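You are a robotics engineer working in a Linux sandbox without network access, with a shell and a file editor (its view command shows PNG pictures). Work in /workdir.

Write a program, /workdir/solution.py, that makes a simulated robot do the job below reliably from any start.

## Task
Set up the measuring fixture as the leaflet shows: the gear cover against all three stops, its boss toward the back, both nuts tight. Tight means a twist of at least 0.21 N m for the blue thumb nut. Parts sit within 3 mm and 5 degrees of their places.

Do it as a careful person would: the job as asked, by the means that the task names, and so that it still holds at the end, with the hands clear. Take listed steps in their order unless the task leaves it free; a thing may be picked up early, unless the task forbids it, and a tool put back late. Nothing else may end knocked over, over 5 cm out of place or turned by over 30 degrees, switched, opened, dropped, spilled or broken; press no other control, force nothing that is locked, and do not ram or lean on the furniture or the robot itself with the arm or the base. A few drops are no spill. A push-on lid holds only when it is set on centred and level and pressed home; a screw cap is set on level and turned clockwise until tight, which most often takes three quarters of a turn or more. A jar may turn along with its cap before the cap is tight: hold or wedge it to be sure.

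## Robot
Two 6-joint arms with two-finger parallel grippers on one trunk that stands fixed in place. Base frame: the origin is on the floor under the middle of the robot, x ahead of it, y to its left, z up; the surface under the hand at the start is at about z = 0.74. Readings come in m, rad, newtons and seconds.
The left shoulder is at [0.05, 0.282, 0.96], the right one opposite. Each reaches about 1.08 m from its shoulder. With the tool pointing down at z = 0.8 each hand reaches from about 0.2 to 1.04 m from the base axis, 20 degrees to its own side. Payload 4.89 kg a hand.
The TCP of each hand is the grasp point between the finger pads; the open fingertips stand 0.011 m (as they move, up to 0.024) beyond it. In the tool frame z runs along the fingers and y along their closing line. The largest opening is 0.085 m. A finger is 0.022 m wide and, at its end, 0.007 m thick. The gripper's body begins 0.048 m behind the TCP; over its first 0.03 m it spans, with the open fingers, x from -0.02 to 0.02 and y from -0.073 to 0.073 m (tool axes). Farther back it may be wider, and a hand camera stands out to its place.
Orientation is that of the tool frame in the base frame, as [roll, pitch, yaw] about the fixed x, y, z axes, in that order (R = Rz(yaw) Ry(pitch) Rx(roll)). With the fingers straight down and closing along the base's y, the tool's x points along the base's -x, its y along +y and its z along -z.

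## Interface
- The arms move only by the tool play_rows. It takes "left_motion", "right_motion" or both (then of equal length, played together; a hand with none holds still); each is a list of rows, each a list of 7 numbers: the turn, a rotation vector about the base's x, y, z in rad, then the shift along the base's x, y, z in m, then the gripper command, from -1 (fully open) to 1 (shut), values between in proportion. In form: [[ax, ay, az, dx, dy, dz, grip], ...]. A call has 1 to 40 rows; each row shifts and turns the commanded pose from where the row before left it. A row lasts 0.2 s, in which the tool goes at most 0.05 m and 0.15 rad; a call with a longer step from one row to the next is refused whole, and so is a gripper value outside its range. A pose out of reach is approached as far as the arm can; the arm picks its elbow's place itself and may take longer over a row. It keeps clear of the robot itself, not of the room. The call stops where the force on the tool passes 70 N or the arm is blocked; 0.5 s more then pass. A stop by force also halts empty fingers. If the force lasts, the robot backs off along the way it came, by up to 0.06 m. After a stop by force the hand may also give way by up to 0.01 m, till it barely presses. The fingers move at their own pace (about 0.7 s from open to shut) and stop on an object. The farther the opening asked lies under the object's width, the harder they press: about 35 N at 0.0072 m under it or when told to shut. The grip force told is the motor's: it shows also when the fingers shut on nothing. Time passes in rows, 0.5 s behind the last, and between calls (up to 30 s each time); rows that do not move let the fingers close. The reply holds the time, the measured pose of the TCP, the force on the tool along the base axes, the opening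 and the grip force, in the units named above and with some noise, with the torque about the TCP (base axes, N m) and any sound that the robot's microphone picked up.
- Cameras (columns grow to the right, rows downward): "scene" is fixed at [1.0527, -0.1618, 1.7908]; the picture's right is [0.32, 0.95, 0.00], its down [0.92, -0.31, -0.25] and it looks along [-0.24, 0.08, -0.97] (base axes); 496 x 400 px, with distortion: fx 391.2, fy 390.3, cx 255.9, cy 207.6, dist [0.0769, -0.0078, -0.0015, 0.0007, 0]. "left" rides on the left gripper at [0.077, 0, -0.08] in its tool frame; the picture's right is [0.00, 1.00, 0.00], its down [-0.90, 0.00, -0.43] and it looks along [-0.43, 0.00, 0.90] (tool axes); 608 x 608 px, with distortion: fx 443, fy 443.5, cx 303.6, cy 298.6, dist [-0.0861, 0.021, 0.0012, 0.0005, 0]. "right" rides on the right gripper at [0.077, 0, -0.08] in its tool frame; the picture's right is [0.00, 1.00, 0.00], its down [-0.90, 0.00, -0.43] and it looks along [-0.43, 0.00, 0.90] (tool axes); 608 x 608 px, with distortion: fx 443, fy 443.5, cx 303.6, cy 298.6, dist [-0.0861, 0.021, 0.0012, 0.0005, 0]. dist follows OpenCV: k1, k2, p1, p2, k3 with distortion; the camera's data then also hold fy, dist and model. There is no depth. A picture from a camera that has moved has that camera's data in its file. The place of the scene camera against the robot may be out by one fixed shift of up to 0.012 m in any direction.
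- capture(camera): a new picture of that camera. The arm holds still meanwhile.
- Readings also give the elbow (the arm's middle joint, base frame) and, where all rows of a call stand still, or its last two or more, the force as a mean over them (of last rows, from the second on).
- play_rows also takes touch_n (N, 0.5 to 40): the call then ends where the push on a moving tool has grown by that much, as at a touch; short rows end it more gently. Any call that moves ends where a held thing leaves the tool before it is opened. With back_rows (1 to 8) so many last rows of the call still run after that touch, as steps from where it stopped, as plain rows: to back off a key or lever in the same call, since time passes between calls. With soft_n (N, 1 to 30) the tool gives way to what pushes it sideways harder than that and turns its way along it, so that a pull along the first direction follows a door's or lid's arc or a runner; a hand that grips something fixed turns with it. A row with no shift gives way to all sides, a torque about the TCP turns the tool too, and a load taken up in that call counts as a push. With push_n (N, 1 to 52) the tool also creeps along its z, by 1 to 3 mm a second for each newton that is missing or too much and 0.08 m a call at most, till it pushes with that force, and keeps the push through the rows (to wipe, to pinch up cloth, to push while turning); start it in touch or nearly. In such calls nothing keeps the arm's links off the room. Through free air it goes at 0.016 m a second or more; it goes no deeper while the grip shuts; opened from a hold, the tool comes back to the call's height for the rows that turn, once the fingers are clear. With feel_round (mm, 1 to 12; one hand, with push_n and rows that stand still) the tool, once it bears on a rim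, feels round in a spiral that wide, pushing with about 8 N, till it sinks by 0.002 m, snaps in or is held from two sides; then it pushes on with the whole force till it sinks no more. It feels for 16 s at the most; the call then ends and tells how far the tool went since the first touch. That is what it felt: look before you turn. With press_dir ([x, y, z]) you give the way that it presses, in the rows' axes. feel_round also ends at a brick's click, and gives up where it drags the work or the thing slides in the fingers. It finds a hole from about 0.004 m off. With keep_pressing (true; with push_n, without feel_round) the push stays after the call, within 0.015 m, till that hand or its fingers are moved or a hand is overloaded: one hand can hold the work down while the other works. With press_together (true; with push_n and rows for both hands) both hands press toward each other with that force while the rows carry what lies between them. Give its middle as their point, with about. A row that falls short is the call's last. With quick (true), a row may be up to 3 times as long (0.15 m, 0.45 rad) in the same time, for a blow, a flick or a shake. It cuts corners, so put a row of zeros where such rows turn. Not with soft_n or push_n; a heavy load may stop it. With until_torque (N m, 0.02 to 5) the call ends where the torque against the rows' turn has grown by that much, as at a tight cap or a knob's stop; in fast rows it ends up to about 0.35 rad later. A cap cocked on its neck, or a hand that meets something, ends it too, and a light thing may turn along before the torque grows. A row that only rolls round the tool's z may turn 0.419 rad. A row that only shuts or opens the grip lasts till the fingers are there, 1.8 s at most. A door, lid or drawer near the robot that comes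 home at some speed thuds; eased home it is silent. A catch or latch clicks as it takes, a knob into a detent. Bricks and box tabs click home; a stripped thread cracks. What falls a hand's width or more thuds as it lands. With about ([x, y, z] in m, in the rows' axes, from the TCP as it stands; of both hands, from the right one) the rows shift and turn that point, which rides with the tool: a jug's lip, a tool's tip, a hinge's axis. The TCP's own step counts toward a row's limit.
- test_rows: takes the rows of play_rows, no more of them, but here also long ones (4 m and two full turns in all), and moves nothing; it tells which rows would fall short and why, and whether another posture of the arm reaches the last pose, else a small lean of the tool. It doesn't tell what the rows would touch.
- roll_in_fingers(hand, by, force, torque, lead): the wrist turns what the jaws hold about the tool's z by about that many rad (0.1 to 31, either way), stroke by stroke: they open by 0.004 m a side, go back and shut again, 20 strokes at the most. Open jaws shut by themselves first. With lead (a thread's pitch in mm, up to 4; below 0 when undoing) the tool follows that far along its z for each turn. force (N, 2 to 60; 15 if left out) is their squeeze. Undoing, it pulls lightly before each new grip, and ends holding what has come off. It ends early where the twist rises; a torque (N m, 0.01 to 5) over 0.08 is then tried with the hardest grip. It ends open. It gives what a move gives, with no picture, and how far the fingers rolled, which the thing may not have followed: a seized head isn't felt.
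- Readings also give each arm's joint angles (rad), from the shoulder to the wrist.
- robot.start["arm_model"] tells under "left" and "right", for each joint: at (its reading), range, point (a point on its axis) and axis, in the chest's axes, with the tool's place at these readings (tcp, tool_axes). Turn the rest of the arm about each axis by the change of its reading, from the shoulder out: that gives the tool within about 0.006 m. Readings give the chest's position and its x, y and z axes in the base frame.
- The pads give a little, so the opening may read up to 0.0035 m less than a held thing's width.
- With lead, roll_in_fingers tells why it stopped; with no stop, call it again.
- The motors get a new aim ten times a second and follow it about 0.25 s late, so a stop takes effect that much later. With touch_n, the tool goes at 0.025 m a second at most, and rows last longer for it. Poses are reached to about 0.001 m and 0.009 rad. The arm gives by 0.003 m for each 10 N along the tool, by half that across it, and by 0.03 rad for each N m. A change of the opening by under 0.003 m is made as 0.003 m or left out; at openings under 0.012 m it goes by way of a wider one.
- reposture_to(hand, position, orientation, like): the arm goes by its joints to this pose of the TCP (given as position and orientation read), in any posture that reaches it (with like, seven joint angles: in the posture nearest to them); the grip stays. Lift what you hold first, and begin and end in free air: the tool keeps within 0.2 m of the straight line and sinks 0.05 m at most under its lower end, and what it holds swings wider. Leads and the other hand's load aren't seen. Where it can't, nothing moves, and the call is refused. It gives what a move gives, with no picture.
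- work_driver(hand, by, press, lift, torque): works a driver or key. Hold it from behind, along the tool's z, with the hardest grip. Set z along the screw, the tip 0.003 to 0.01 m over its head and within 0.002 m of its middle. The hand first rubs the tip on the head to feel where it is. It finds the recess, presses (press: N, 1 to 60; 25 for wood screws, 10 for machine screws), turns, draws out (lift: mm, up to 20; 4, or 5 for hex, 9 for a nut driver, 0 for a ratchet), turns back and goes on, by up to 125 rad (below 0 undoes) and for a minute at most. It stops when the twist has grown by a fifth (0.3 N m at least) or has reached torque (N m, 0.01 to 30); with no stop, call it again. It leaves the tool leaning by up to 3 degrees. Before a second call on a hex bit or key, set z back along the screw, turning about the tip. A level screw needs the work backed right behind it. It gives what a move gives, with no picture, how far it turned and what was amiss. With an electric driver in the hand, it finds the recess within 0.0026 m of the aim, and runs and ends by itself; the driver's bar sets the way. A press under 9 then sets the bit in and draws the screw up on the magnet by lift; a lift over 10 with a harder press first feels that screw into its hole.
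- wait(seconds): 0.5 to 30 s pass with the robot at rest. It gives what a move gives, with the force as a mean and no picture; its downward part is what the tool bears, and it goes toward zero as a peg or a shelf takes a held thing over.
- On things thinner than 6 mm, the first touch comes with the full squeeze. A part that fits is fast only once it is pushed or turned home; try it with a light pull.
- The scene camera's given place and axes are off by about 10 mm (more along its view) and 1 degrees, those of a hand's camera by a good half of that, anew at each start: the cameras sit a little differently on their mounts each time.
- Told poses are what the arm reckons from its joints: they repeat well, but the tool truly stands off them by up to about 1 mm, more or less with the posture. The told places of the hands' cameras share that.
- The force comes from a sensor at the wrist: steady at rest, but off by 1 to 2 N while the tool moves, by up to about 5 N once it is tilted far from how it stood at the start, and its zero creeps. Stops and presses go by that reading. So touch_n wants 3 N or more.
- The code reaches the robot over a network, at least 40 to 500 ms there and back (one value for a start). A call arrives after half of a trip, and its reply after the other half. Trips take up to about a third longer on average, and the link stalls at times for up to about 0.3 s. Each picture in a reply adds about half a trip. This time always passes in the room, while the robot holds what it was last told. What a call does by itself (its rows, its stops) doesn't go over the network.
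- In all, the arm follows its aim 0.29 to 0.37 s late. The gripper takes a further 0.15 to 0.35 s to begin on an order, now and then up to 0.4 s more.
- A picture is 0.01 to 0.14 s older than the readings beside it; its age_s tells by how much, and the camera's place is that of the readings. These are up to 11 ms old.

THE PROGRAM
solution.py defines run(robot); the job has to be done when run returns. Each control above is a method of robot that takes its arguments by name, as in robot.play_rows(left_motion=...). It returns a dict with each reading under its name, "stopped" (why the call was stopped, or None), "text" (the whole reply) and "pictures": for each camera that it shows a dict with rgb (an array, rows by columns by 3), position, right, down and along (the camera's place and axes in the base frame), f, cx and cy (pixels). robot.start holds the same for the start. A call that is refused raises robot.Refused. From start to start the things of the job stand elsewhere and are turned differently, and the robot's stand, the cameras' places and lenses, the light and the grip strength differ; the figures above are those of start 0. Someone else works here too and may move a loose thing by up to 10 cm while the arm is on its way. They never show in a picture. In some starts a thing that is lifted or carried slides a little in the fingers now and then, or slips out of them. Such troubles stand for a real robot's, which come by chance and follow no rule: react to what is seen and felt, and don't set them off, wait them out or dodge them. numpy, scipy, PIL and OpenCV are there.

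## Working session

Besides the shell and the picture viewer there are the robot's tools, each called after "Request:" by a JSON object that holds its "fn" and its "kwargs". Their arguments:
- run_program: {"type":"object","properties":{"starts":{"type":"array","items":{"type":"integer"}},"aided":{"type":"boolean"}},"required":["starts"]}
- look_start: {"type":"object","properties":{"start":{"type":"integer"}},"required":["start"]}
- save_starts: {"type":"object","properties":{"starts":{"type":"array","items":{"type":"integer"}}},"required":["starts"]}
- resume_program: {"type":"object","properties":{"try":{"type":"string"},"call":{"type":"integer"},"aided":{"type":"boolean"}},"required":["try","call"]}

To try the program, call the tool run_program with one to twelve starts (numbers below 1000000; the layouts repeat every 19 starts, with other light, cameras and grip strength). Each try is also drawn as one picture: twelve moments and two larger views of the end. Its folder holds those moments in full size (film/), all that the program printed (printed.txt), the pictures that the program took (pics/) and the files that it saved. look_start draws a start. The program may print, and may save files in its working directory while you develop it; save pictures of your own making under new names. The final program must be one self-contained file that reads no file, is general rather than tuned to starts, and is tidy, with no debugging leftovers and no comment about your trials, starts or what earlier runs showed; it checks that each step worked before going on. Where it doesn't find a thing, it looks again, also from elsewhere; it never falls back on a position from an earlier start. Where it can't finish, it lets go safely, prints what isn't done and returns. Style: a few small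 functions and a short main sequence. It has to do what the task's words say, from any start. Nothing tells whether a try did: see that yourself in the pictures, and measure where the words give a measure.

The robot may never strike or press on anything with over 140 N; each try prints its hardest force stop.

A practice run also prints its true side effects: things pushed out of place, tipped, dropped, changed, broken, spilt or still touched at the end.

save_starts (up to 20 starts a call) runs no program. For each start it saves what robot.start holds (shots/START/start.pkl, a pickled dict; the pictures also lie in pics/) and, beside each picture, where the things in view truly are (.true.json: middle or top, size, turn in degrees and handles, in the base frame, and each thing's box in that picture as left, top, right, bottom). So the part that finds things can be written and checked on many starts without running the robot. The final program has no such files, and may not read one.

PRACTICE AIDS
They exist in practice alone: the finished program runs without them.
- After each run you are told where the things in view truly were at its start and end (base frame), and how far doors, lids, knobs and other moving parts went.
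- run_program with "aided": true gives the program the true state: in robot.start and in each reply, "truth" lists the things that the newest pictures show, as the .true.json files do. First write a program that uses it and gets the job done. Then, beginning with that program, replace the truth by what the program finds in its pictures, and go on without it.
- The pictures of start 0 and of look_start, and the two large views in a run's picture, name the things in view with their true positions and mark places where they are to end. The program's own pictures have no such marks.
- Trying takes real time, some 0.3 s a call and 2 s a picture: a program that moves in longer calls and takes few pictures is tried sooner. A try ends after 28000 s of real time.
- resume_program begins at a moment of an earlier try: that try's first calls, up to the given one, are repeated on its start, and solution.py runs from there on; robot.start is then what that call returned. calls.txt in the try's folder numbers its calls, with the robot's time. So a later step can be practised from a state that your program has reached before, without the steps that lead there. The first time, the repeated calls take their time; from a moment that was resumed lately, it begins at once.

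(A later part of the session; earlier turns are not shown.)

```bash
cd /workdir/dev && wc -l src/*.py && cat src/p1_base.py src/p2_view.py src/p3_kinds.py
```

```text
  140 src/p1_base.py
  160 src/p2_view.py
  138 src/p3_kinds.py
  185 src/p4_see.py
  184 src/p5_arm.py
  184 src/p6_world.py
  130 src/p7_plan.py
  243 src/p8_act.py
  142 src/p9_main.py
 1506 total
"""Set up the measuring fixture: rests, stops, gear cover, strap clamps, thumb nuts.

Lengths are in millimetres and angles in radians. A frame is a 4 x 4 matrix.
"""
from collections import namedtuple
from contextlib import suppress
from dataclasses import dataclass, field

import sys  # DEV
import cv2
import numpy as np
from numpy.linalg import inv, norm
from scipy.optimize import least_squares
from scipy.spatial.transform import Rotation

RESTS, STOPS, STUDS = ("B3", "B5", "C4"), ("C2", "D3", "D5"), ("B2", "B6")
TABLE_Z = 740.0
PLATE_Z = TABLE_Z + 24


class Mishap(Exception):
    """A step went otherwise than planned; it may be tried again."""


# ---------------------------------------------------------------- frames and solids

X, Y, Z = np.eye(3)
Solid = namedtuple("Solid", "frame half round")


def frame(place=(0, 0, 0), turn=(0, 0, 0)):
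    """One frame, or an array of them, from places and rotation vectors."""
    place, turn = np.broadcast_arrays(place, turn)
    result = np.tile(np.eye(4), place.shape[:-1] + (1, 1))
    result[..., :3, :3] = Rotation.from_rotvec(np.array(turn).reshape(-1, 3)).as_matrix().reshape(*turn.shape, 3)
    result[..., :3, 3] = place
    return result


def turned(axis, angle):
    return frame(turn=np.multiply.outer(angle, axis))


def shifted(frames, by):
    return frame(by) @ frames


def apply(frames, points):
    return points @ frames[..., :3, :3].swapaxes(-1, -2) + frames[..., None, :3, 3]


def turn_between(a, b):
    return Rotation.from_matrix(b[:3, :3] @ a[:3, :3].T).as_rotvec()


def aligning(a, b):
    """The shortest turn that takes direction a to direction b."""
    axis = np.cross(a, b)
    return unit(axis) * np.arctan2(norm(axis), np.dot(a, b))


def unit(vectors):
    return vectors / (norm(vectors, axis=-1, keepdims=True) + 1e-9)


def circle(count):
    return np.arange(count) * 2 * np.pi / count


def box(low, high):
    return Solid(frame(np.add(low, high) / 2), np.subtract(high, low) / 2, False)


def drum(radius, bottom, top, x=0, y=0):
    return box((x - radius, y - radius, bottom), (x + radius, y + radius, top))._replace(round=True)


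def placed(where, solids):
    return [solid._replace(frame=where @ solid.frame) for solid in solids]


def corners(solid):
    """Points whose convex hull is the solid; drums have bevelled rims."""
    if not solid.round:
        signs = np.array([(i, j, k) for i in (-1, 1) for j in (-1, 1) for k in (-1, 1)])
        return apply(solid.frame, signs * solid.half)
    radius, _, half = solid.half
    rims = [(radius - 0.8, half), (radius, half - 0.8), (radius, 0.8 - half), (radius - 0.8, -half)]
    points = [(r * np.cos(a), r * np.sin(a), z) for r, z in rims for a in circle(32)]
    return apply(solid.frame, np.array(points))


def gaps(balls, solids, horizon=10):
    """The gap, up to the horizon, between each ball (x, y, z, radius) and the nearest solid."""
    flat = balls.reshape(-1, 4)
    result = np.full(len(flat), float(horizon))
    low, high = (flat[:, :3] - flat[:, 3:]).T.copy(), (flat[:, :3] + flat[:, 3:]).T.copy()
    for solid in solids:
        middle, span = solid.frame[:3, 3:], np.abs(solid.frame[:3, :3]) @ solid.half[:, None] + horizon
        near = np.flatnonzero(((low < middle + span) & (high > middle - span)).all(0))
        local = np.abs((flat[near, :3] - middle.T) @ solid.frame[:3, :3])
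        if solid.round:
            local[:, 0], local[:, 1] = np.hypot(local[:, 0], local[:, 1]), 0
        over = local - solid.half
        gap = norm(np.maximum(over, 0), axis=1) + np.minimum(over.max(1), 0) - flat[near, 3]
        result[near] = np.minimum(result[near], gap)
    return result.reshape(balls.shape[:-1])


def hidden(eye, points, solids):
    """Which points have the bounding box of a solid between them and the eye."""
    if not solids:
        return np.zeros(len(points), bool)
    local = apply(inv([solid.frame for solid in solids]), np.vstack([eye, points]))
    half = np.array([solid.half for solid in solids])[:, None]
    start, run = local[:, :1], local[:, 1:] - local[:, :1] + 1e-9
    near, far = (-half - start) / run, (half - start) / run
    enter, leave = np.minimum(near, far).max(2), np.maximum(near, far).min(2)
    return ((enter < leave) & (leave > 0) & ((1 - enter) * norm(run, axis=2) > 2.5)).any(0)


# ---------------------------------------------------------------- the kit, in the plate's frame

def hole(name):
    return np.array([45.0 - 30 * "ABCD".index(name[0]), 30.0 * (int(name[1]) - 4), 0])


HOLES = np.array([hole(r + c) for r in "ABCD" for c in "1234567" if r + c not in STUDS])
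RACK_HOLES = np.array([(x, y, -2.0) for x in (-90, -20) for y in (-290, -235, -180)])
BLOCKS = np.array([(75.0, -148, 14), (75.0, -248, 14)])
BOARD_Z = -16
KIT = [
    box((-900, -900, -100), (900, 900, TABLE_Z - PLATE_Z)),
    box((-160, -360, -24), (160, 360, BOARD_Z)),
    box((-68, -110, BOARD_Z), (68, 110, 0)),
    *[drum(4, 0, 60, *hole(name)[:2]) for name in STUDS],
    *[box((x - 14, -315, BOARD_Z), (x + 14, -155, -2)) for x in (-90, -20)],
    *[box((x - 14, y - 10, BOARD_Z), (x + 14, y + 10, z)) for x, y, z in BLOCKS],
]
LEAFLET_WIDTH, LEAFLET_DEPTH, LEAFLET_RIDGE = 420, 193, np.array([-152.0, 0, 263])


# ---------------------------------------------------------------- cameras

CAMERA_MOUNT = frame((77, 0, -80), -np.arcsin(0.43) * Y) @ turned(Z, np.pi / 2)


class View:
    """One picture with its lens and the place of its camera."""

    def __init__(self, picture, hand=None):
        axes = np.array([picture["right"], picture["down"], picture["along"]]).T
        self.told = frame(np.multiply(picture["position"], 1000), Rotation.from_matrix(axes).as_rotvec())
        self.camera = self.told @ hand.mount if hand else self.told
        self.hand, self.opening = hand, hand.opening() if hand else None
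        self.focus = np.array([picture["f"], picture["fy"]])
        self.centre = np.array([picture["cx"], picture["cy"]])
        self.dist = np.array(picture["dist"], float)
        self.rgb = np.asarray(picture["rgb"], np.float32)
        self.grey = self.rgb.mean(2)
        self.holes, self.maps = (np.zeros((0, 3)), np.zeros((0, 2))), {}

    @property
    def eye(self):
        return self.camera[:3, 3]

    @property
    def tool(self):
        return self.camera @ inv(CAMERA_MOUNT @ self.hand.mount)

    def project(self, points, camera=None):
        camera = self.camera if camera is None else camera
        local = (points - camera[:3, 3]) @ camera[:3, :3]
        u, v = np.moveaxis(np.clip(local[..., :2] / np.maximum(local[..., 2:], 1), -1.5, 1.5), -1, 0)
        k1, k2, p1, p2 = self.dist[:4]
        r = u * u + v * v
        radial = 1 + k1 * r + k2 * r * r + 2 * (p1 * v + p2 * u)
        return np.stack([u * radial + p2 * r, v * radial + p1 * r], -1) * self.focus + self.centre

    def ray(self, pixel):
        flat = np.reshape((pixel - self.centre) / self.focus, (1, 1, 2))
        return unit(self.camera[:3, :3] @ np.append(cv2.undistortPoints(flat, np.eye(3), self.dist), 1))

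    def ground(self, pixel, z):
        ray = self.ray(pixel)
        return self.eye + ray * (z - self.eye[2]) / ray[2]

    def inside(self, pixels, margin=2):
        return ((pixels > margin) & (pixels < np.subtract(self.grey.shape[::-1], margin + 1))).all(-1)


def sample(image, pixels):
    """Image values at a two-dimensional array of pixel places."""
    return cv2.remap(image, pixels.astype(np.float32), None, cv2.INTER_LINEAR, borderMode=cv2.BORDER_REPLICATE)


def grid(xs, ys):
    return np.stack(np.meshgrid(xs, ys, [0.0], indexing="ij"), -1)[:, :, 0]


# ---------------------------------------------------------------- the plate and the leaflet

def find_plate(view, guess, reach, swing):
    """Match the plate's pattern of holes within reach and swing of a guess; None if it isn't there."""
    def detail(image):
        return cv2.GaussianBlur(image, None, 1.0) - cv2.GaussianBlur(image, None, 4.0)

    near = grid(np.arange(-100, 101, 2), np.arange(-140, 141, 2))
    wide = grid(np.arange(-100 - reach, 101 + reach, 2), np.arange(-140 - reach, 141 + reach, 2))
    seen = detail(np.log(sample(view.grey, view.project(apply(guess, wide))) + 60))
    best = (0.3, None)
    for angle in np.arange(-swing, swing + 0.01, 0.025):
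        points = near @ turned(Z, angle)[:3, :3]
        on_plate = (np.abs(points[..., :2]) < (68, 110)).all(-1)
        in_hole = norm(points[:, :, None] - HOLES, axis=-1).min(-1) < 4.2
        pattern = detail((0.3 * on_plate - 1.0 * in_hole).astype(np.float32))
        _, score, _, (j, i) = cv2.minMaxLoc(cv2.matchTemplate(seen, pattern, cv2.TM_CCOEFF_NORMED))
        if score > best[0]:
            best = (score, guess @ frame((2 * i - reach, 2 * j - reach, 0), angle * Z))
    return best[1]


def find_holes(view, plate):
    """The empty holes that show in a close view: their places on the plate, and their pixels."""
    patch = grid(np.arange(-7, 7.1, 0.5), np.arange(-7, 7.1, 0.5)).reshape(-1, 3)
    radius = norm(patch, axis=1)
    middles = HOLES.copy()
    for _ in range(3):
        pixels = view.project(apply(plate, middles[:, None] + patch))
        grey = sample(view.grey, pixels)
        rim = grey[:, (radius > 5.5) & (radius < 6.5)]
        bright = np.median(rim, axis=1, keepdims=True) + 1
        dark = np.clip((0.85 - grey / bright) / 0.4, 0, 1) * (radius < 6)
        middles += dark @ patch / (dark.sum(1, keepdims=True) + 1e-6)
    good = ((np.abs(dark.sum(1) / 4 / (np.pi * 16) - 1.05) < 0.25) & (rim.min(1) > 0.7 * bright[:, 0])
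            & view.inside(pixels).all(1) & (norm(middles - HOLES, axis=1) < 5))
    return HOLES[good], view.project(apply(plate, middles[good]))


def hole_errors(view, plate, camera):
    places, pixels = view.holes
    return view.project(apply(plate, places), camera) - pixels


def tie_to_holes(view, plate):
    """Correct the place of a view's camera by the plate's holes, where these show."""
    def camera(x):
        return view.camera @ frame(x[:3], 0.003 * x[3:])

    view.holes = find_holes(view, plate)
    if len(view.holes[0]) >= 3:
        view.camera = camera(least_squares(lambda x: np.r_[x, 2 * hole_errors(view, plate, camera(x)).ravel()],
                                           np.zeros(6), loss="soft_l1").x)


def calibrate(views, plate, hands):
    """Fit the plate's frame and the mount of each hand's camera to the holes seen. Returns the plate.

    A miss common to all holes of one view counts little: the arm stands a little off its told pose.
    """
    def unpack(x):
        mounts = {hand: frame(8 * m[:3], 0.015 * m[3:]) for hand, m in zip(hands, x[4:].reshape(-1, 6))}
        return plate @ frame(15 * x[:3], 0.03 * x[3] * Z), mounts

    def errors(x):
        fitted, mounts = unpack(x)
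        misses = [hole_errors(v, fitted, v.told @ mounts[v.hand]) for v in views if len(v.holes[0])]
        return np.concatenate([x] + [3 * (m - 0.92 * m.mean(0)).ravel() for m in misses])

    plate, mounts = unpack(least_squares(errors, np.zeros(4 + 6 * len(hands)), loss="soft_l1").x)
    for hand in hands:
        hand.mount = mounts[hand]
    for view in views:
        view.camera = view.told @ view.hand.mount
    return plate


def find_leaflet(views, guess, reach, step, swing):
    """The frame of the printed page's foot, by the bright rim of that page, within reach and swing of a guess."""
    share = np.linspace(0.03, 0.97, 20)[:, None]
    side, slope = LEAFLET_WIDTH / 2 * Y, LEAFLET_RIDGE
    foot = side * (2 * share - 1)
    rim = np.vstack([foot, foot + slope, share * slope + side, share * slope - side])
    inward = np.repeat([unit(slope), -unit(slope), -Y, Y], len(share), axis=0) * step

    def contrast(view, frames):
        points = apply(guess, rim)
        shown = view.inside(view.project(points), 30) & ~hidden(view.eye, points, fingers(view))
        inner, outer = (sample(view.rgb.min(2), view.project(apply(frames, rim + s * inward))) for s in (0.8, -1.2))
        return (np.clip(inner - outer, -30, 30) + 0.06 * step * inner) @ (shown | (view.hand is None))

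    offsets = grid(*[np.arange(-r, r + 1, step) for r in reach]).reshape(-1, 3)
    frames = [shifted(guess @ turned(Z, a), offsets) for a in np.arange(-swing, swing + 0.001, step / 200)]
    return np.concatenate(frames)[np.concatenate([sum(contrast(v, f) for v in views) for f in frames]).argmax()]


def leaflet_solids(where, margin):
    pages = [(foot, LEAFLET_RIDGE - foot) for foot in (0 * X, -LEAFLET_DEPTH * X)]
    return [Solid(where @ frame(foot + slope / 2, np.arctan2(slope[0], slope[2]) * Y),
                  np.array([4, LEAFLET_WIDTH, norm(slope)]) / 2 + margin, False) for foot, slope in pages]


# ---------------------------------------------------------------- the parts and how they can be held

DOWN = turned(Y, np.pi)
PAD = 11
Grasp = namedtuple("Grasp", "frame width cost")


def tip_reach(opening):
    """How far the fingertips stand beyond the tool's point."""
    return np.sqrt(57.15 ** 2 - (opening / 2 - 4.9) ** 2) - 32


def pinch(x, z, tilt, width):
    """The tool with its fingertips at (x, 0, z), closing along y and tilted about y."""
    return frame((x, 0, z), (np.pi - tilt) * Y) @ frame(-tip_reach(width) * Z)


def both_ways(grasps):
    return [grasp._replace(frame=grasp.frame @ flip) for grasp in grasps for flip in turned(Z, [0, np.pi])]


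def moved(grasps, frames, cost=0):
    return [Grasp(where @ grasp.frame, grasp.width, grasp.cost + cost) for where in frames for grasp in grasps]


def deep_grasps(width, floor, tilts):
    """Grasps from above, with the pads' lowest corner at the floor."""
    return [Grasp(pinch(6 * np.sin(t), floor + PAD * abs(np.sin(t)), t, width), width, 0.6 * abs(t))
            for t in np.radians(tilts)]


def side_grasps(width, floor, side, slants):
    """Slanted grasps that also end at that side, so they clear the ground under a part that lies."""
    return [Grasp(pinch(side - PAD * np.cos(t), floor + PAD * np.sin(t), t, width), width, 2)
            for t in np.radians(slants)]


def round_grasps(width, bottom, top, floor):
    """From above; slanted, to set it upright; and from either end or by its ends, to move it as it lies."""
    upright = side_grasps(width, floor - 3.5, width / 2 - 2, (25, 35, 45, 55, 65))
    lying = [g for z in range(-10, top - 8, 7) for g in side_grasps(width, z, width / 2 - 2, (60, 75, 90))]
    lying += moved(lying + upright[2:], [frame(top * Z, np.pi * X)])
    ends = moved(deep_grasps(top - bottom, -6, (-30, 0, 30)), [frame((top + bottom) / 2 * Z, np.pi / 2 * X)], 4)
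    return deep_grasps(width, floor, range(-40, 41, 10)) + both_ways(upright + moved(lying, [frame()], 1.5) + ends)


def clamp_grasps():
    """Across the heel or the bar; and, for one on its side, from end to end or by the bar's or heel's thickness."""
    heel = [Grasp(pinch(-25 + 9 * np.sin(t), 33 - 9 * np.cos(t), t, 22), 22, 0) for t in np.radians(range(-90, 91, 10))]
    back = [Grasp(pinch(-20, 18, t, 22), 22, 2) for t in np.radians((70, 80, 90))]
    bar = moved(deep_grasps(22, 30, (-30, 0, 30)), frame(np.outer((-6, 16), X)), 2.5)
    sides = turned(X, [np.pi / 2, -np.pi / 2])
    ends = moved(side_grasps(72, 19, 8.5, (35, 45, 55, 70, 90)), frame(-2 * X, np.outer([1, -1], np.pi / 2 * Z)), 1)
    thin = moved(deep_grasps(10, -8, range(-40, 41, 20)), frame((16, 0, 35)) @ sides, 4)
    thin += moved(deep_grasps(16, -8, range(-40, 41, 20)), frame((-30, 0, 12)) @ sides @ turned(Z, np.pi / 2), 4)
    return both_ways(heel + back + bar + ends + thin)


def ratio(a, b):
    return (a - b) / (a + b + 20)


def redness(r, g, b):
    return (ratio(r, g) - ratio(g, b).clip(0) - 0.04) / 0.3


def yellowness(r, g, b):
    return (ratio(g, b) - np.abs(ratio(r, g)) - 0.07) / 0.16


def tealness(r, g, b):
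    return (np.minimum(ratio(g, r), 0.3 + 2 * ratio(g, b)) - 0.04) / 0.24


def blueness(r, g, b):
    return (ratio(b, g) - 0.05) / 0.18


def blackness(r, g, b):
    return (110 - np.maximum(r, np.maximum(g, b))) / 70


@dataclass(eq=False)
class Kind:
    name: str
    count: int
    colour: object      # about 1 on the part and 0 off it, from red, green and blue
    body: list          # the solids that have this colour
    grasps: list
    postures: list      # the ways it may lie, apart from its heading; the first is the likeliest
    stable: list        # the ways it may be laid on the board
    depth: float        # how far it goes into or over something at its place
    seats: list = field(default_factory=list)       # spare places where it stays upright
    shank: list = field(default_factory=list)
    round: bool = False
    twin: object = None         # a move that leaves its coloured outline as it is,
    mark: object = None         # and a solid whose edges tell the two apart

    def __post_init__(self):
        self.solids = self.body + self.shank
        self.pieces = [corners(solid) for solid in self.body]
        points = np.vstack(self.pieces)
        self.middle = (points.min(0) + points.max(0)) / 2
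        self.radius = norm(points - self.middle, axis=1).max()


def peg(name, colour, height):
    shank = drum(3.75, -12, 0)
    return Kind(name, 3, colour, [drum(8, 0, height)], round_grasps(16, -12, height, height - 15),
                turned(Y, [0, 1.0, np.pi / 2]), turned(Y, [np.pi / 2]), 12, frame(RACK_HOLES), [shank],
                round=True, twin=frame(height * Z, np.pi * X), mark=shank)


REST, STOP = peg("rest peg", yellowness, 18), peg("stop peg", redness, 30)
COVER = Kind("gear cover", 1, tealness, [box((-48, -32, 0), (48, 32, 12)), drum(16, 12, 28, 4, 12)],
             moved(deep_grasps(32, 15, range(-30, 31, 15)), frame((4, 12, 0), np.outer(circle(24), Z))),
             turned(Y, [0, 0.1]), [frame()], 42, twin=turned(Z, np.pi), mark=drum(9.5, 27, 29, 4, 12))
CLAMP = Kind("strap clamp", 2, blackness, [box((-38, -11, 30), (34, 11, 40)), box((-38, -11, 0), (-22, 11, 30))],
             clamp_grasps(), [*turned(Y, [0, 0.49]), *turned(X, circle(4)[1:])],
             [turned(Y, 0.49), turned(X, np.pi / 2), turned(X, -np.pi / 2)], 30,
             [frame(block, angle * Z) @ frame((-12, 0, -30)) for block in BLOCKS for angle in circle(8)])
NUT = Kind("thumb nut", 2, blueness, [drum(13.6, 4, 17), drum(10, 0, 4)], round_grasps(28, 0, 17, 4),
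           turned(Y, [0, np.pi / 2, np.pi]), [frame(), turned(Y, np.pi / 2)], 12.5, round=True)
KINDS = REST, STOP, COVER, CLAMP, NUT


@dataclass(eq=False)
class Part:
    kind: Kind
    frame: np.ndarray
    place: object = None        # the place in the fixture that it has taken
    tight: bool = False

    @property
    def middle(self):
        return apply(self.frame, self.kind.middle[None])[0]
```

```bash
cd /workdir/dev && cat src/p4_see.py src/p5_arm.py
```

```text
# ---------------------------------------------------------------- finding parts in pictures

FREE, LEVEL = (8, 8, 8, 0.2, 0.2, 0.2), (8, 8, 8, 0.002, 0.002, 0.2)
STEADY, PLACED = (2, 2, 0.4, 0.01, 0.01, 0.05), (2, 2, 1, 0.02, 0.02, 0.05)
HELD, SLID = (1.2, 1, 0.5, 0.006, 0.015, 0.01), (3, 1, 3, 0.006, 0.1, 0.05)


def silhouette(view, pieces, where):
    mask = np.zeros(view.grey.shape, np.uint8)
    for piece in pieces:
        hull = cv2.convexHull(view.project(apply(where, piece)).astype(np.float32))
        cv2.fillConvexPoly(mask, (hull * 16).astype(np.int32), 1, shift=4)
    return mask


def fingers(view):
    return placed(view.tool, finger_solids(view.opening)) if view.hand else []


def colour_map(view, kind):
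    if kind not in view.maps:
        smooth = cv2.GaussianBlur(view.rgb, None, 0.7) * 165 / np.median(view.grey[:380])
        view.maps[kind] = kind.colour(*np.moveaxis(smooth, 2, 0)).clip(0, 1).astype(np.float32)
    return view.maps[kind]


def outline(view, pieces, where, blockers):
    """The visible points of a shape's outline, in its own frame, and their outward normals in the picture."""
    points, normals = [], []
    for piece in pieces:
        flat = view.project(apply(where, piece))
        ring = cv2.convexHull(flat.astype(np.float32), returnPoints=False)[:, 0]
        ring = np.append(ring, ring[0])
        runs = np.diff(flat[ring], axis=0)
        along = np.append(0, np.cumsum(norm(runs, axis=1)))
        at = np.linspace(0, along[-1], int(np.clip(along[-1] / 3, 12, 150)) + 2)[1:-1]
        points.append(np.stack([np.interp(at, along, c) for c in piece[ring].T], 1))
        normals.append(unit(runs[np.searchsorted(along, at) - 1]) @ [[0, -1], [1, 0]])
    points, normals = np.vstack(points), np.vstack(normals)
    pixels = view.project(apply(where, points))
    keep = ((sample(silhouette(view, pieces, where), (pixels + 2.5 * normals)[None])[0] == 0)
            & view.inside(pixels, 5) & ~hidden(view.eye, apply(where, points), blockers + fingers(view)))
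    return points[keep], normals[keep]


def find_edges(view, kind, pixels, normals, reach):
    """How far along each normal the part's colour ends, and whether it does so at all."""
    def along(offsets):
        return pixels[:, None] + offsets[..., None] * normals[:, None]

    steps = np.arange(-reach - 2, reach + 3.0)
    profile = sample(colour_map(view, kind), along(steps))
    drops = profile[:, :-4] - profile[:, 4:]
    offsets = steps[2:-2][(drops - 0.3 * np.abs(steps[2:-2]) / reach).argmax(1)]
    for _ in range(3):
        rgb = sample(view.rgb, along(offsets[:, None] + np.linspace(-2.5, 2.5, 11)))
        rgb -= rgb[:, -2:].mean(1, keepdims=True)
        inner = rgb[:, :2].mean(1, keepdims=True)
        share = ((rgb * inner).sum(2) / ((inner ** 2).sum(2) + 1)).clip(0, 1)
        offsets = offsets + (share.mean(1) - 0.5) * 5.5
    return offsets, drops.max(1) > 0.3


def refine(kind, guess, views, blockers, slack=FREE, axes=np.eye(4)):
    """Fit the part's outline to the pictures. Returns its frame and the share of the outline that fits.

    slack is the doubt in the guess: shifts along the given axes, then turns about them.
    """
    pivot = axes.copy()
    pivot[:3, 3] = Part(kind, guess).middle
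    x = np.zeros(6)
    for reach in (12, 8, 5, 4, 3, 3):
        steps = (x + np.vstack([np.zeros(6), 1e-3 * np.eye(6)])) * slack
        trials = pivot @ frame(steps[:, :3], steps[:, 3:]) @ inv(pivot) @ guess
        rows, fits = [np.c_[np.eye(6), -x]], [np.zeros(1, bool)]
        for view in views:
            points, normals = outline(view, kind.pieces, trials[0], blockers)
            if len(points) >= 8:
                pixels = view.project(apply(trials, points))
                offsets, found = find_edges(view, kind, pixels[0], normals, reach)
                slopes = 1e3 * ((pixels[1:] - pixels[0]) * normals).sum(2).T
                grain = norm(pivot[:3, 3] - view.eye) / view.focus[0]
                weights = found / np.sqrt(1 + (offsets * 3 / reach) ** 4) * min(10, 9 * grain) / np.sqrt(len(points))
                rows.append(np.c_[slopes, offsets] * weights[:, None])
                fits.append(found & (np.abs(offsets) < max(1.5, 0.6 / grain)))
        rows = np.vstack(rows)
        x = x + np.linalg.lstsq(rows[:, :6], rows[:, 6], rcond=None)[0]
    return trials[0], np.concatenate(fits).mean()


def mark_shown(kind, where, views, blockers):
    """The evidence that the edges of the kind's mark lie where this frame puts them."""
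    evidence = 0
    for view in views:
        own = placed(where, [box(*np.add(s.frame[:3, 3], np.outer((-1, 1), s.half - (1.5, 1.5, 0.5))))
                             for s in kind.body])
        points, normals = outline(view, [corners(kind.mark)], where, blockers + own)
        if len(points):
            across = view.project(apply(where, points))[:, None] + np.arange(-3, 3.1)[:, None] * normals[:, None]
            rgb = np.log(sample(view.rgb, across) + 20)
            steps = (rgb[:, 2:] - rgb[:, :-2])[:, 1:-1]
            evidence += (np.abs(steps).max((1, 2)).clip(0, 0.2) - 0.08).sum()
    return evidence


def best_shift(view, signed, kind, where):
    """Slide the part's silhouette over a map that is 1 on its colour and -1 elsewhere: score, middle's pixel."""
    mask = silhouette(view, kind.pieces, where)
    x, y, w, h = cv2.boundingRect(mask)
    middle = Part(kind, where).middle
    reach = int(view.focus[0] * (10 + kind.radius / 2) / norm(middle - view.eye))
    if not w:
        return 0, view.project(middle)
    patch = cv2.getRectSubPix(signed, (w + 2 * reach, h + 2 * reach), (x + (w - 1) / 2, y + (h - 1) / 2))
    scores = cv2.matchTemplate(patch, mask[y:y + h, x:x + w].astype(np.float32), cv2.TM_CCORR)
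    _, score, _, at = cv2.minMaxLoc(scores)
    return score / reach ** 2, view.project(middle) + at - reach


def fit_near(kind, spot, maps, blockers):
    """Try each posture and heading about a spot in the views' signed maps. Returns a frame and its fit."""
    def guess(posture, angle):
        where = frame(spot, angle * Z) @ posture @ frame(-kind.middle)
        scores, pixels = zip(*[best_shift(view, signed, kind, where) for view, signed in maps.items()])
        across = [np.eye(3) - np.outer(*[view.ray(pixel)] * 2) for view, pixel in zip(maps, pixels)]
        pulls = [a @ (view.eye - spot) for a, view in zip(across, maps)]
        return sum(scores), shifted(where, np.linalg.solve(sum(across) + 0.003 * np.eye(3), sum(pulls)))

    views, results = list(maps), []
    for rank, posture in enumerate(kind.postures):
        headings = circle(1 if kind.round and abs(posture[2, 2]) > 0.99 else 24)
        slack = LEVEL if np.abs(posture[2, :3]).max() > 0.999 else FREE
        for _, where in sorted((guess(posture, angle) for angle in headings), key=lambda g: -g[0])[:2]:
            where, fit = refine(kind, where, views, blockers, slack)
            results.append((fit - 0.05 * (rank > 0) - 0.1 * (slack is FREE), slack, where))
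    _, slack, where = max(results, key=lambda result: result[0])
    if kind.mark:
        where = max((where, where @ kind.twin), key=lambda w: mark_shown(kind, w, views, blockers) + 3 * w[2, 2])
    return refine(kind, where, views, blockers, slack)


def blobs(view, signed, kind, blockers):
    """Patches of about the part's size: how far off the picture's middle, the spot on the table, the mask."""
    solid = cv2.morphologyEx((signed > 0).astype(np.uint8), cv2.MORPH_OPEN, np.ones((3, 3)))
    count, labels, stats, middles = cv2.connectedComponentsWithStats(solid)
    for k in range(1, count):
        spot = view.ground(middles[k], PLATE_Z - 3)
        share = stats[k, 4] / np.pi / (view.focus[0] * kind.radius / norm(spot - view.eye)) ** 2
        if 0.08 < share < 2 and 0 < view.eye[2] - spot[2] > 0.45 * norm(spot - view.eye):
            if not hidden(view.eye, spot[None] + 10 * Z, blockers)[0]:
                yield norm(middles[k] - view.centre), spot, view, labels == k


def find_parts(kind, count, views, known, blockers):
    """Look for so many more parts of a kind, beside the known ones."""
    def erase(mask_of):
        for view, signed in maps.items():
            signed[cv2.dilate(mask_of(view), np.ones((5, 5))) > 0] = -0.3

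    def shows(view, spot):
        points = spot + kind.radius * 0.6 * np.vstack([X, -X, Y, -Y]) + 8 * Z
        return view.inside(view.project(points)).all() and not hidden(view.eye, points, blockers + fingers(view)).any()

    maps, found = {view: 2 * colour_map(view, kind) - 1 for view in views}, []
    erase(lambda view: silhouette(view, [corners(s) for s in fingers(view)], np.eye(4)))
    for part in known:
        erase(lambda view: silhouette(view, part.kind.pieces, part.frame))
    seeds = sorted((seed for view in views for seed in blobs(view, maps[view], kind, blockers)), key=lambda s: s[0])
    for _, spot, seen_in, mask in 2 * seeds:
        if len(found) == count or (maps[seen_in][mask] > 0).mean() < 0.35:
            continue
        usable = sorted((v for v in views if shows(v, spot)), key=lambda v: norm(v.eye - spot))
        if len(usable) < 2:
            continue
        where, fit = fit_near(kind, spot, {view: maps[view] for view in usable[:4]}, blockers)
        part = Part(kind, where)
        if fit > 0.5 and -22 < part.middle[2] - PLATE_Z < 70:
            part.fit = fit, len(usable)  # DEV
            found.append(part)
            erase(lambda view: silhouette(view, kind.pieces, where))
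        else:
            maps[seen_in][mask] = -0.3
    return found


# ---------------------------------------------------------------- arms

UPPER_ARM, FOREARM, ARM_OFFSET, WRIST_LINK, HAND_LENGTH = 425, 392, 134, 100, 242
REACH, WRIST_RANGE, WIDEST = 806, 2.95, 85


def hand_balls(opening):
    """Balls (x, y, z, radius) in the tool's frame that cover the hand, with a margin."""
    h, tip = opening / 2, tip_reach(opening)
    half = [(x, h + 3.5, tip - z, 4) for x in (-8.5, 0, 8.5) for z in (2.5, 11, 20, 30)]
    half += [(0, h + 7.5, tip - z, 8) for z in (12, 24, 36)] + [(x, h + 7, tip - 47, 10) for x in (-12, 12)]
    half += [(0, h + 24, tip - 52, 15), (0, h / 2 + 42, -54, 17), (0, 58, -80, 22), (0, 28, -67, 28)]
    middle = [(0, 0, -67, 28), (-42, 0, -95, 26), (-42, 0, -112, 26), (82, 0, -97, 30), (52, 0, -105, 22)]
    middle += [(0, 0, z, 50) for z in (-120, -155, -190, -225, -255)]
    return np.vstack([half, np.multiply(half, (1, -1, 1, 1)), middle])


def finger_solids(opening):
    h, tip = opening / 2, tip_reach(opening)
    half = [((-11, h - 1.5, tip - 38), (11, h + 7, tip)), ((-8, h + 1, tip - 42), (8, h + 14, tip - 6)),
            ((-20, h, -72), (20, h + 15, tip - 39)), ((-14, h, -72), (14, h + 38, tip - 42))]
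    return placed(turned(Z, np.pi), [box(*b) for b in half]) + [box(*b) for b in half]


def part_balls(kind):
    return np.array([(*point, 1.0) for solid in kind.solids for point in np.vstack([
        apply(solid.frame, grid(*[np.linspace(-h, h, int(h / 5) + 2) * (0.75 if solid.round else 1)
                                  for h in solid.half[:2]]).reshape(-1, 3) + s * solid.half[2] * Z)
        for s in (-1, 1)])])


def moved_balls(frames, balls):
    places = apply(frames, balls[:, :3])
    return np.concatenate([places, np.broadcast_to(balls[:, 3:], places.shape[:-1] + (1,))], -1)


class Arm:
    """The posture that an arm takes, elbow up, for each of a row of tool frames."""

    def __init__(self, hand, tools):
        along = tools[:, :3, 2]
        centre = tools[:, :3, 3] - HAND_LENGTH * along
        x, y, _ = (centre - hand.shoulder).T
        pan = np.arctan2(y, x) + hand.outward * np.arcsin(ARM_OFFSET / np.hypot(x, y).clip(200))
        self.ahead = np.stack([np.cos(pan), np.sin(pan), 0 * pan], 1)
        across = np.cross(Z, self.ahead)
        link = np.cross(along, across)
        upright, link = norm(link, axis=1), unit(link)
        out = hand.outward * across
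        wrist = centre - WRIST_LINK * link + ARM_OFFSET * out
        r, h = ((wrist - hand.shoulder) * self.ahead).sum(1), wrist[:, 2] - hand.shoulder[2]
        span = np.hypot(r, h)
        bend = np.arccos(((UPPER_ARM ** 2 + span ** 2 - FOREARM ** 2) / (2 * UPPER_ARM * span)).clip(-1, 1))
        lift = (np.arctan2(h, r) + bend)[:, None]
        elbow = hand.shoulder + UPPER_ARM * (np.cos(lift) * self.ahead + np.sin(lift) * Z)
        self.spare = np.where((upright > 0.35) & (r > 180), REACH - span, -1e3)
        self.roll = np.arctan2((link * tools[:, :3, 1]).sum(1), -(link * tools[:, :3, 0]).sum(1))
        spine = [(centre - WRIST_LINK / 2 * link, 62)] + [(wrist - d * out, 70) for d in (-20, 40, 95, 150)]
        spine += [(wrist + s * (elbow - wrist), 66) for s in np.linspace(0.12, 0.88, 7)]
        spine += [(elbow - d * out, 80) for d in (0, 70, 140)]
        self.balls = np.stack([np.c_[points, np.full(len(points), radius)] for points, radius in spine], 1)


def body_gaps(hand, tools, balls, solids):
    return gaps(np.concatenate([moved_balls(tools, balls), Arm(hand, tools).balls], 1), solids)


def strain(hand, tools, opening, solids):
    """What it costs to stand in each tool frame: infinite if out of reach or in a collision."""
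    arm = Arm(hand, tools)
    cost = (np.exp(-arm.spare.clip(0) / 12) * 3 + 0.03 * arm.roll ** 2 + (np.abs(arm.roll) > 2.75)
            + 2 * np.arccos(-tools[:, 2, 2].clip(-1, 1)) ** 2)
    cost[(arm.spare < 0) | (np.abs(arm.roll) > WRIST_RANGE) | (tools[:, 2, 2] > -0.3)] = np.inf
    free = np.isfinite(cost)
    gap = body_gaps(hand, tools[free], hand_balls(opening), solids)
    cost[free] += np.where(gap.min(1) < -0.6, np.inf, norm(3 * np.exp(-gap / 2.5), axis=1))
    return cost


def glide(a, b, laps=0):
    """Closely spaced tool frames from a to b; the tool leans over directly and rolls by so many extra laps."""
    leans = [aligning(-Z, f[:3, 2]) for f in (a, b)]
    spins = [(frame(turn=-lean) @ f)[:2, 1] for lean, f in zip(leans, (a, b))]
    spins = np.unwrap([np.arctan2(-x, y) for x, y in spins]) + (0, 2 * np.pi * laps)
    turn = norm(leans[1] - leans[0]) + abs(spins[1] - spins[0])
    count = 3 * int(max(norm(b[:3, 3] - a[:3, 3]) / 46, turn / 0.145) + 1) + 1
    return (frame(np.linspace(a[:3, 3], b[:3, 3], count), np.linspace(*leans, count))
            @ turned(Z, np.linspace(*spins, count)) @ DOWN)


def within_reach(hand, tools):
    for _ in range(3):
        arm = Arm(hand, tools)
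        tools = shifted(tools, arm.ahead * arm.spare.clip(-100, 0)[:, None])
    return tools


def route(hand, target, balls, solids):
    """The lowest clear way to the target, as legs up, across and down."""
    start = hand.aim
    laps = min((0, 1, -1), key=lambda n: np.abs(np.unwrap(Arm(hand, glide(start, target, n)).roll)).max().round(3))
    best = (-np.inf, None)
    for lift in range(0, 330, 15):
        level = min(start[2, 3], target[2, 3]) + lift
        ends = [shifted(f, Z * max(0, level - f[2, 3])) for f in (start, target)]
        across = within_reach(hand, glide(*ends, laps))
        legs = glide(start, across[0]), across, glide(across[-1], target)
        up, over, down = (body_gaps(hand, leg, balls, solids).min(1) for leg in legs)
        room = min(over.min() - 9, up.min() - min(up[0] - 1, 0), down.min() - min(down[-1] - 1, 0))
        best = max(best, (room, legs), key=lambda pair: pair[0])
        if room >= 0:
            break
    if best[0] < -8:
        raise Mishap("no clear way for the arm")
    return best[1]


class Hand:
    """One arm with its gripper and camera. aim is the frame that the tool was last told to take."""

    def __init__(self, robot, side):
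        self.robot, self.side, self.outward = robot, side, 1 if side == "left" else -1
        self.shoulder = 1000 * np.add(robot.start["chest position"], robot.start["arm_model"][side]["point"][0])
        self.home = frame(self.shoulder + (500, 110 * self.outward, 160)) @ DOWN
        self.reply, self.mount, self.bias = robot.start, np.eye(4), np.zeros(3)
        self.aim, self.grip = self.tool(), -1.0

    def read(self, name):
        return np.array(self.reply[f"{self.side}_{name}"], float)

    def tool(self):
        turn = Rotation.from_euler("xyz", self.read("orientation")).as_rotvec()
        return frame(1000 * self.read("position") + self.bias, turn)

    def opening(self):
        return 1000 * float(self.read("grip_width"))

    def rows(self, frames, step=49, swing=0.149):
        rows = []
        for target in frames:
            turn, shift = turn_between(self.aim, target), target[:3, 3] - self.aim[:3, 3]
            count = int(max(norm(shift) / step, norm(turn) / swing)) + 1
            rows += [[*(turn / count), *(shift / count / 1000), self.grip]] * count
            self.aim = target
        return rows

    def grip_rows(self, opening):
        self.grip = float(np.clip(1 - 2 * opening / WIDEST, -1, 1))
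        return self.rows([self.aim])

    def play(self, rows, quick=False, **guards):
        """Returns whether the rows were stopped, which only a guarded move may be."""
        for first in range(0, len(rows), 40):
            motion = np.array(rows[first:first + 40], float).tolist()
            try:
                self.reply = self.robot.play_rows(**{f"{self.side}_motion": motion}, quick=quick, **guards)
            except self.robot.Refused as refusal:
                self.aim = self.tool()
                raise Mishap(str(refusal)) from refusal
            if self.reply["stopped"]:
                self.aim = self.tool()
                if not guards:
                    raise Mishap(self.reply["stopped"])
                return True
        return False

    def move(self, target, step=49, **guards):
        return self.play(self.rows([target], step), **guards)

    def travel(self, target, solids, load=()):
        balls = np.vstack([hand_balls(self.opening()), *load])
        legs = [leg for leg in route(self, target, balls, solids) if not np.allclose(leg[0], leg[-1], atol=1e-3)]
        self.play([row for leg in legs for row in self.rows([*leg[3::3], leg[-1]])])

    def set_opening(self, opening):
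        self.play(self.grip_rows(opening))

    def holds(self, width):
        return -3.5 < self.opening() - width < 2

    def capture(self):
        return View(self.robot.capture(camera=self.side)["pictures"][self.side], self)
```

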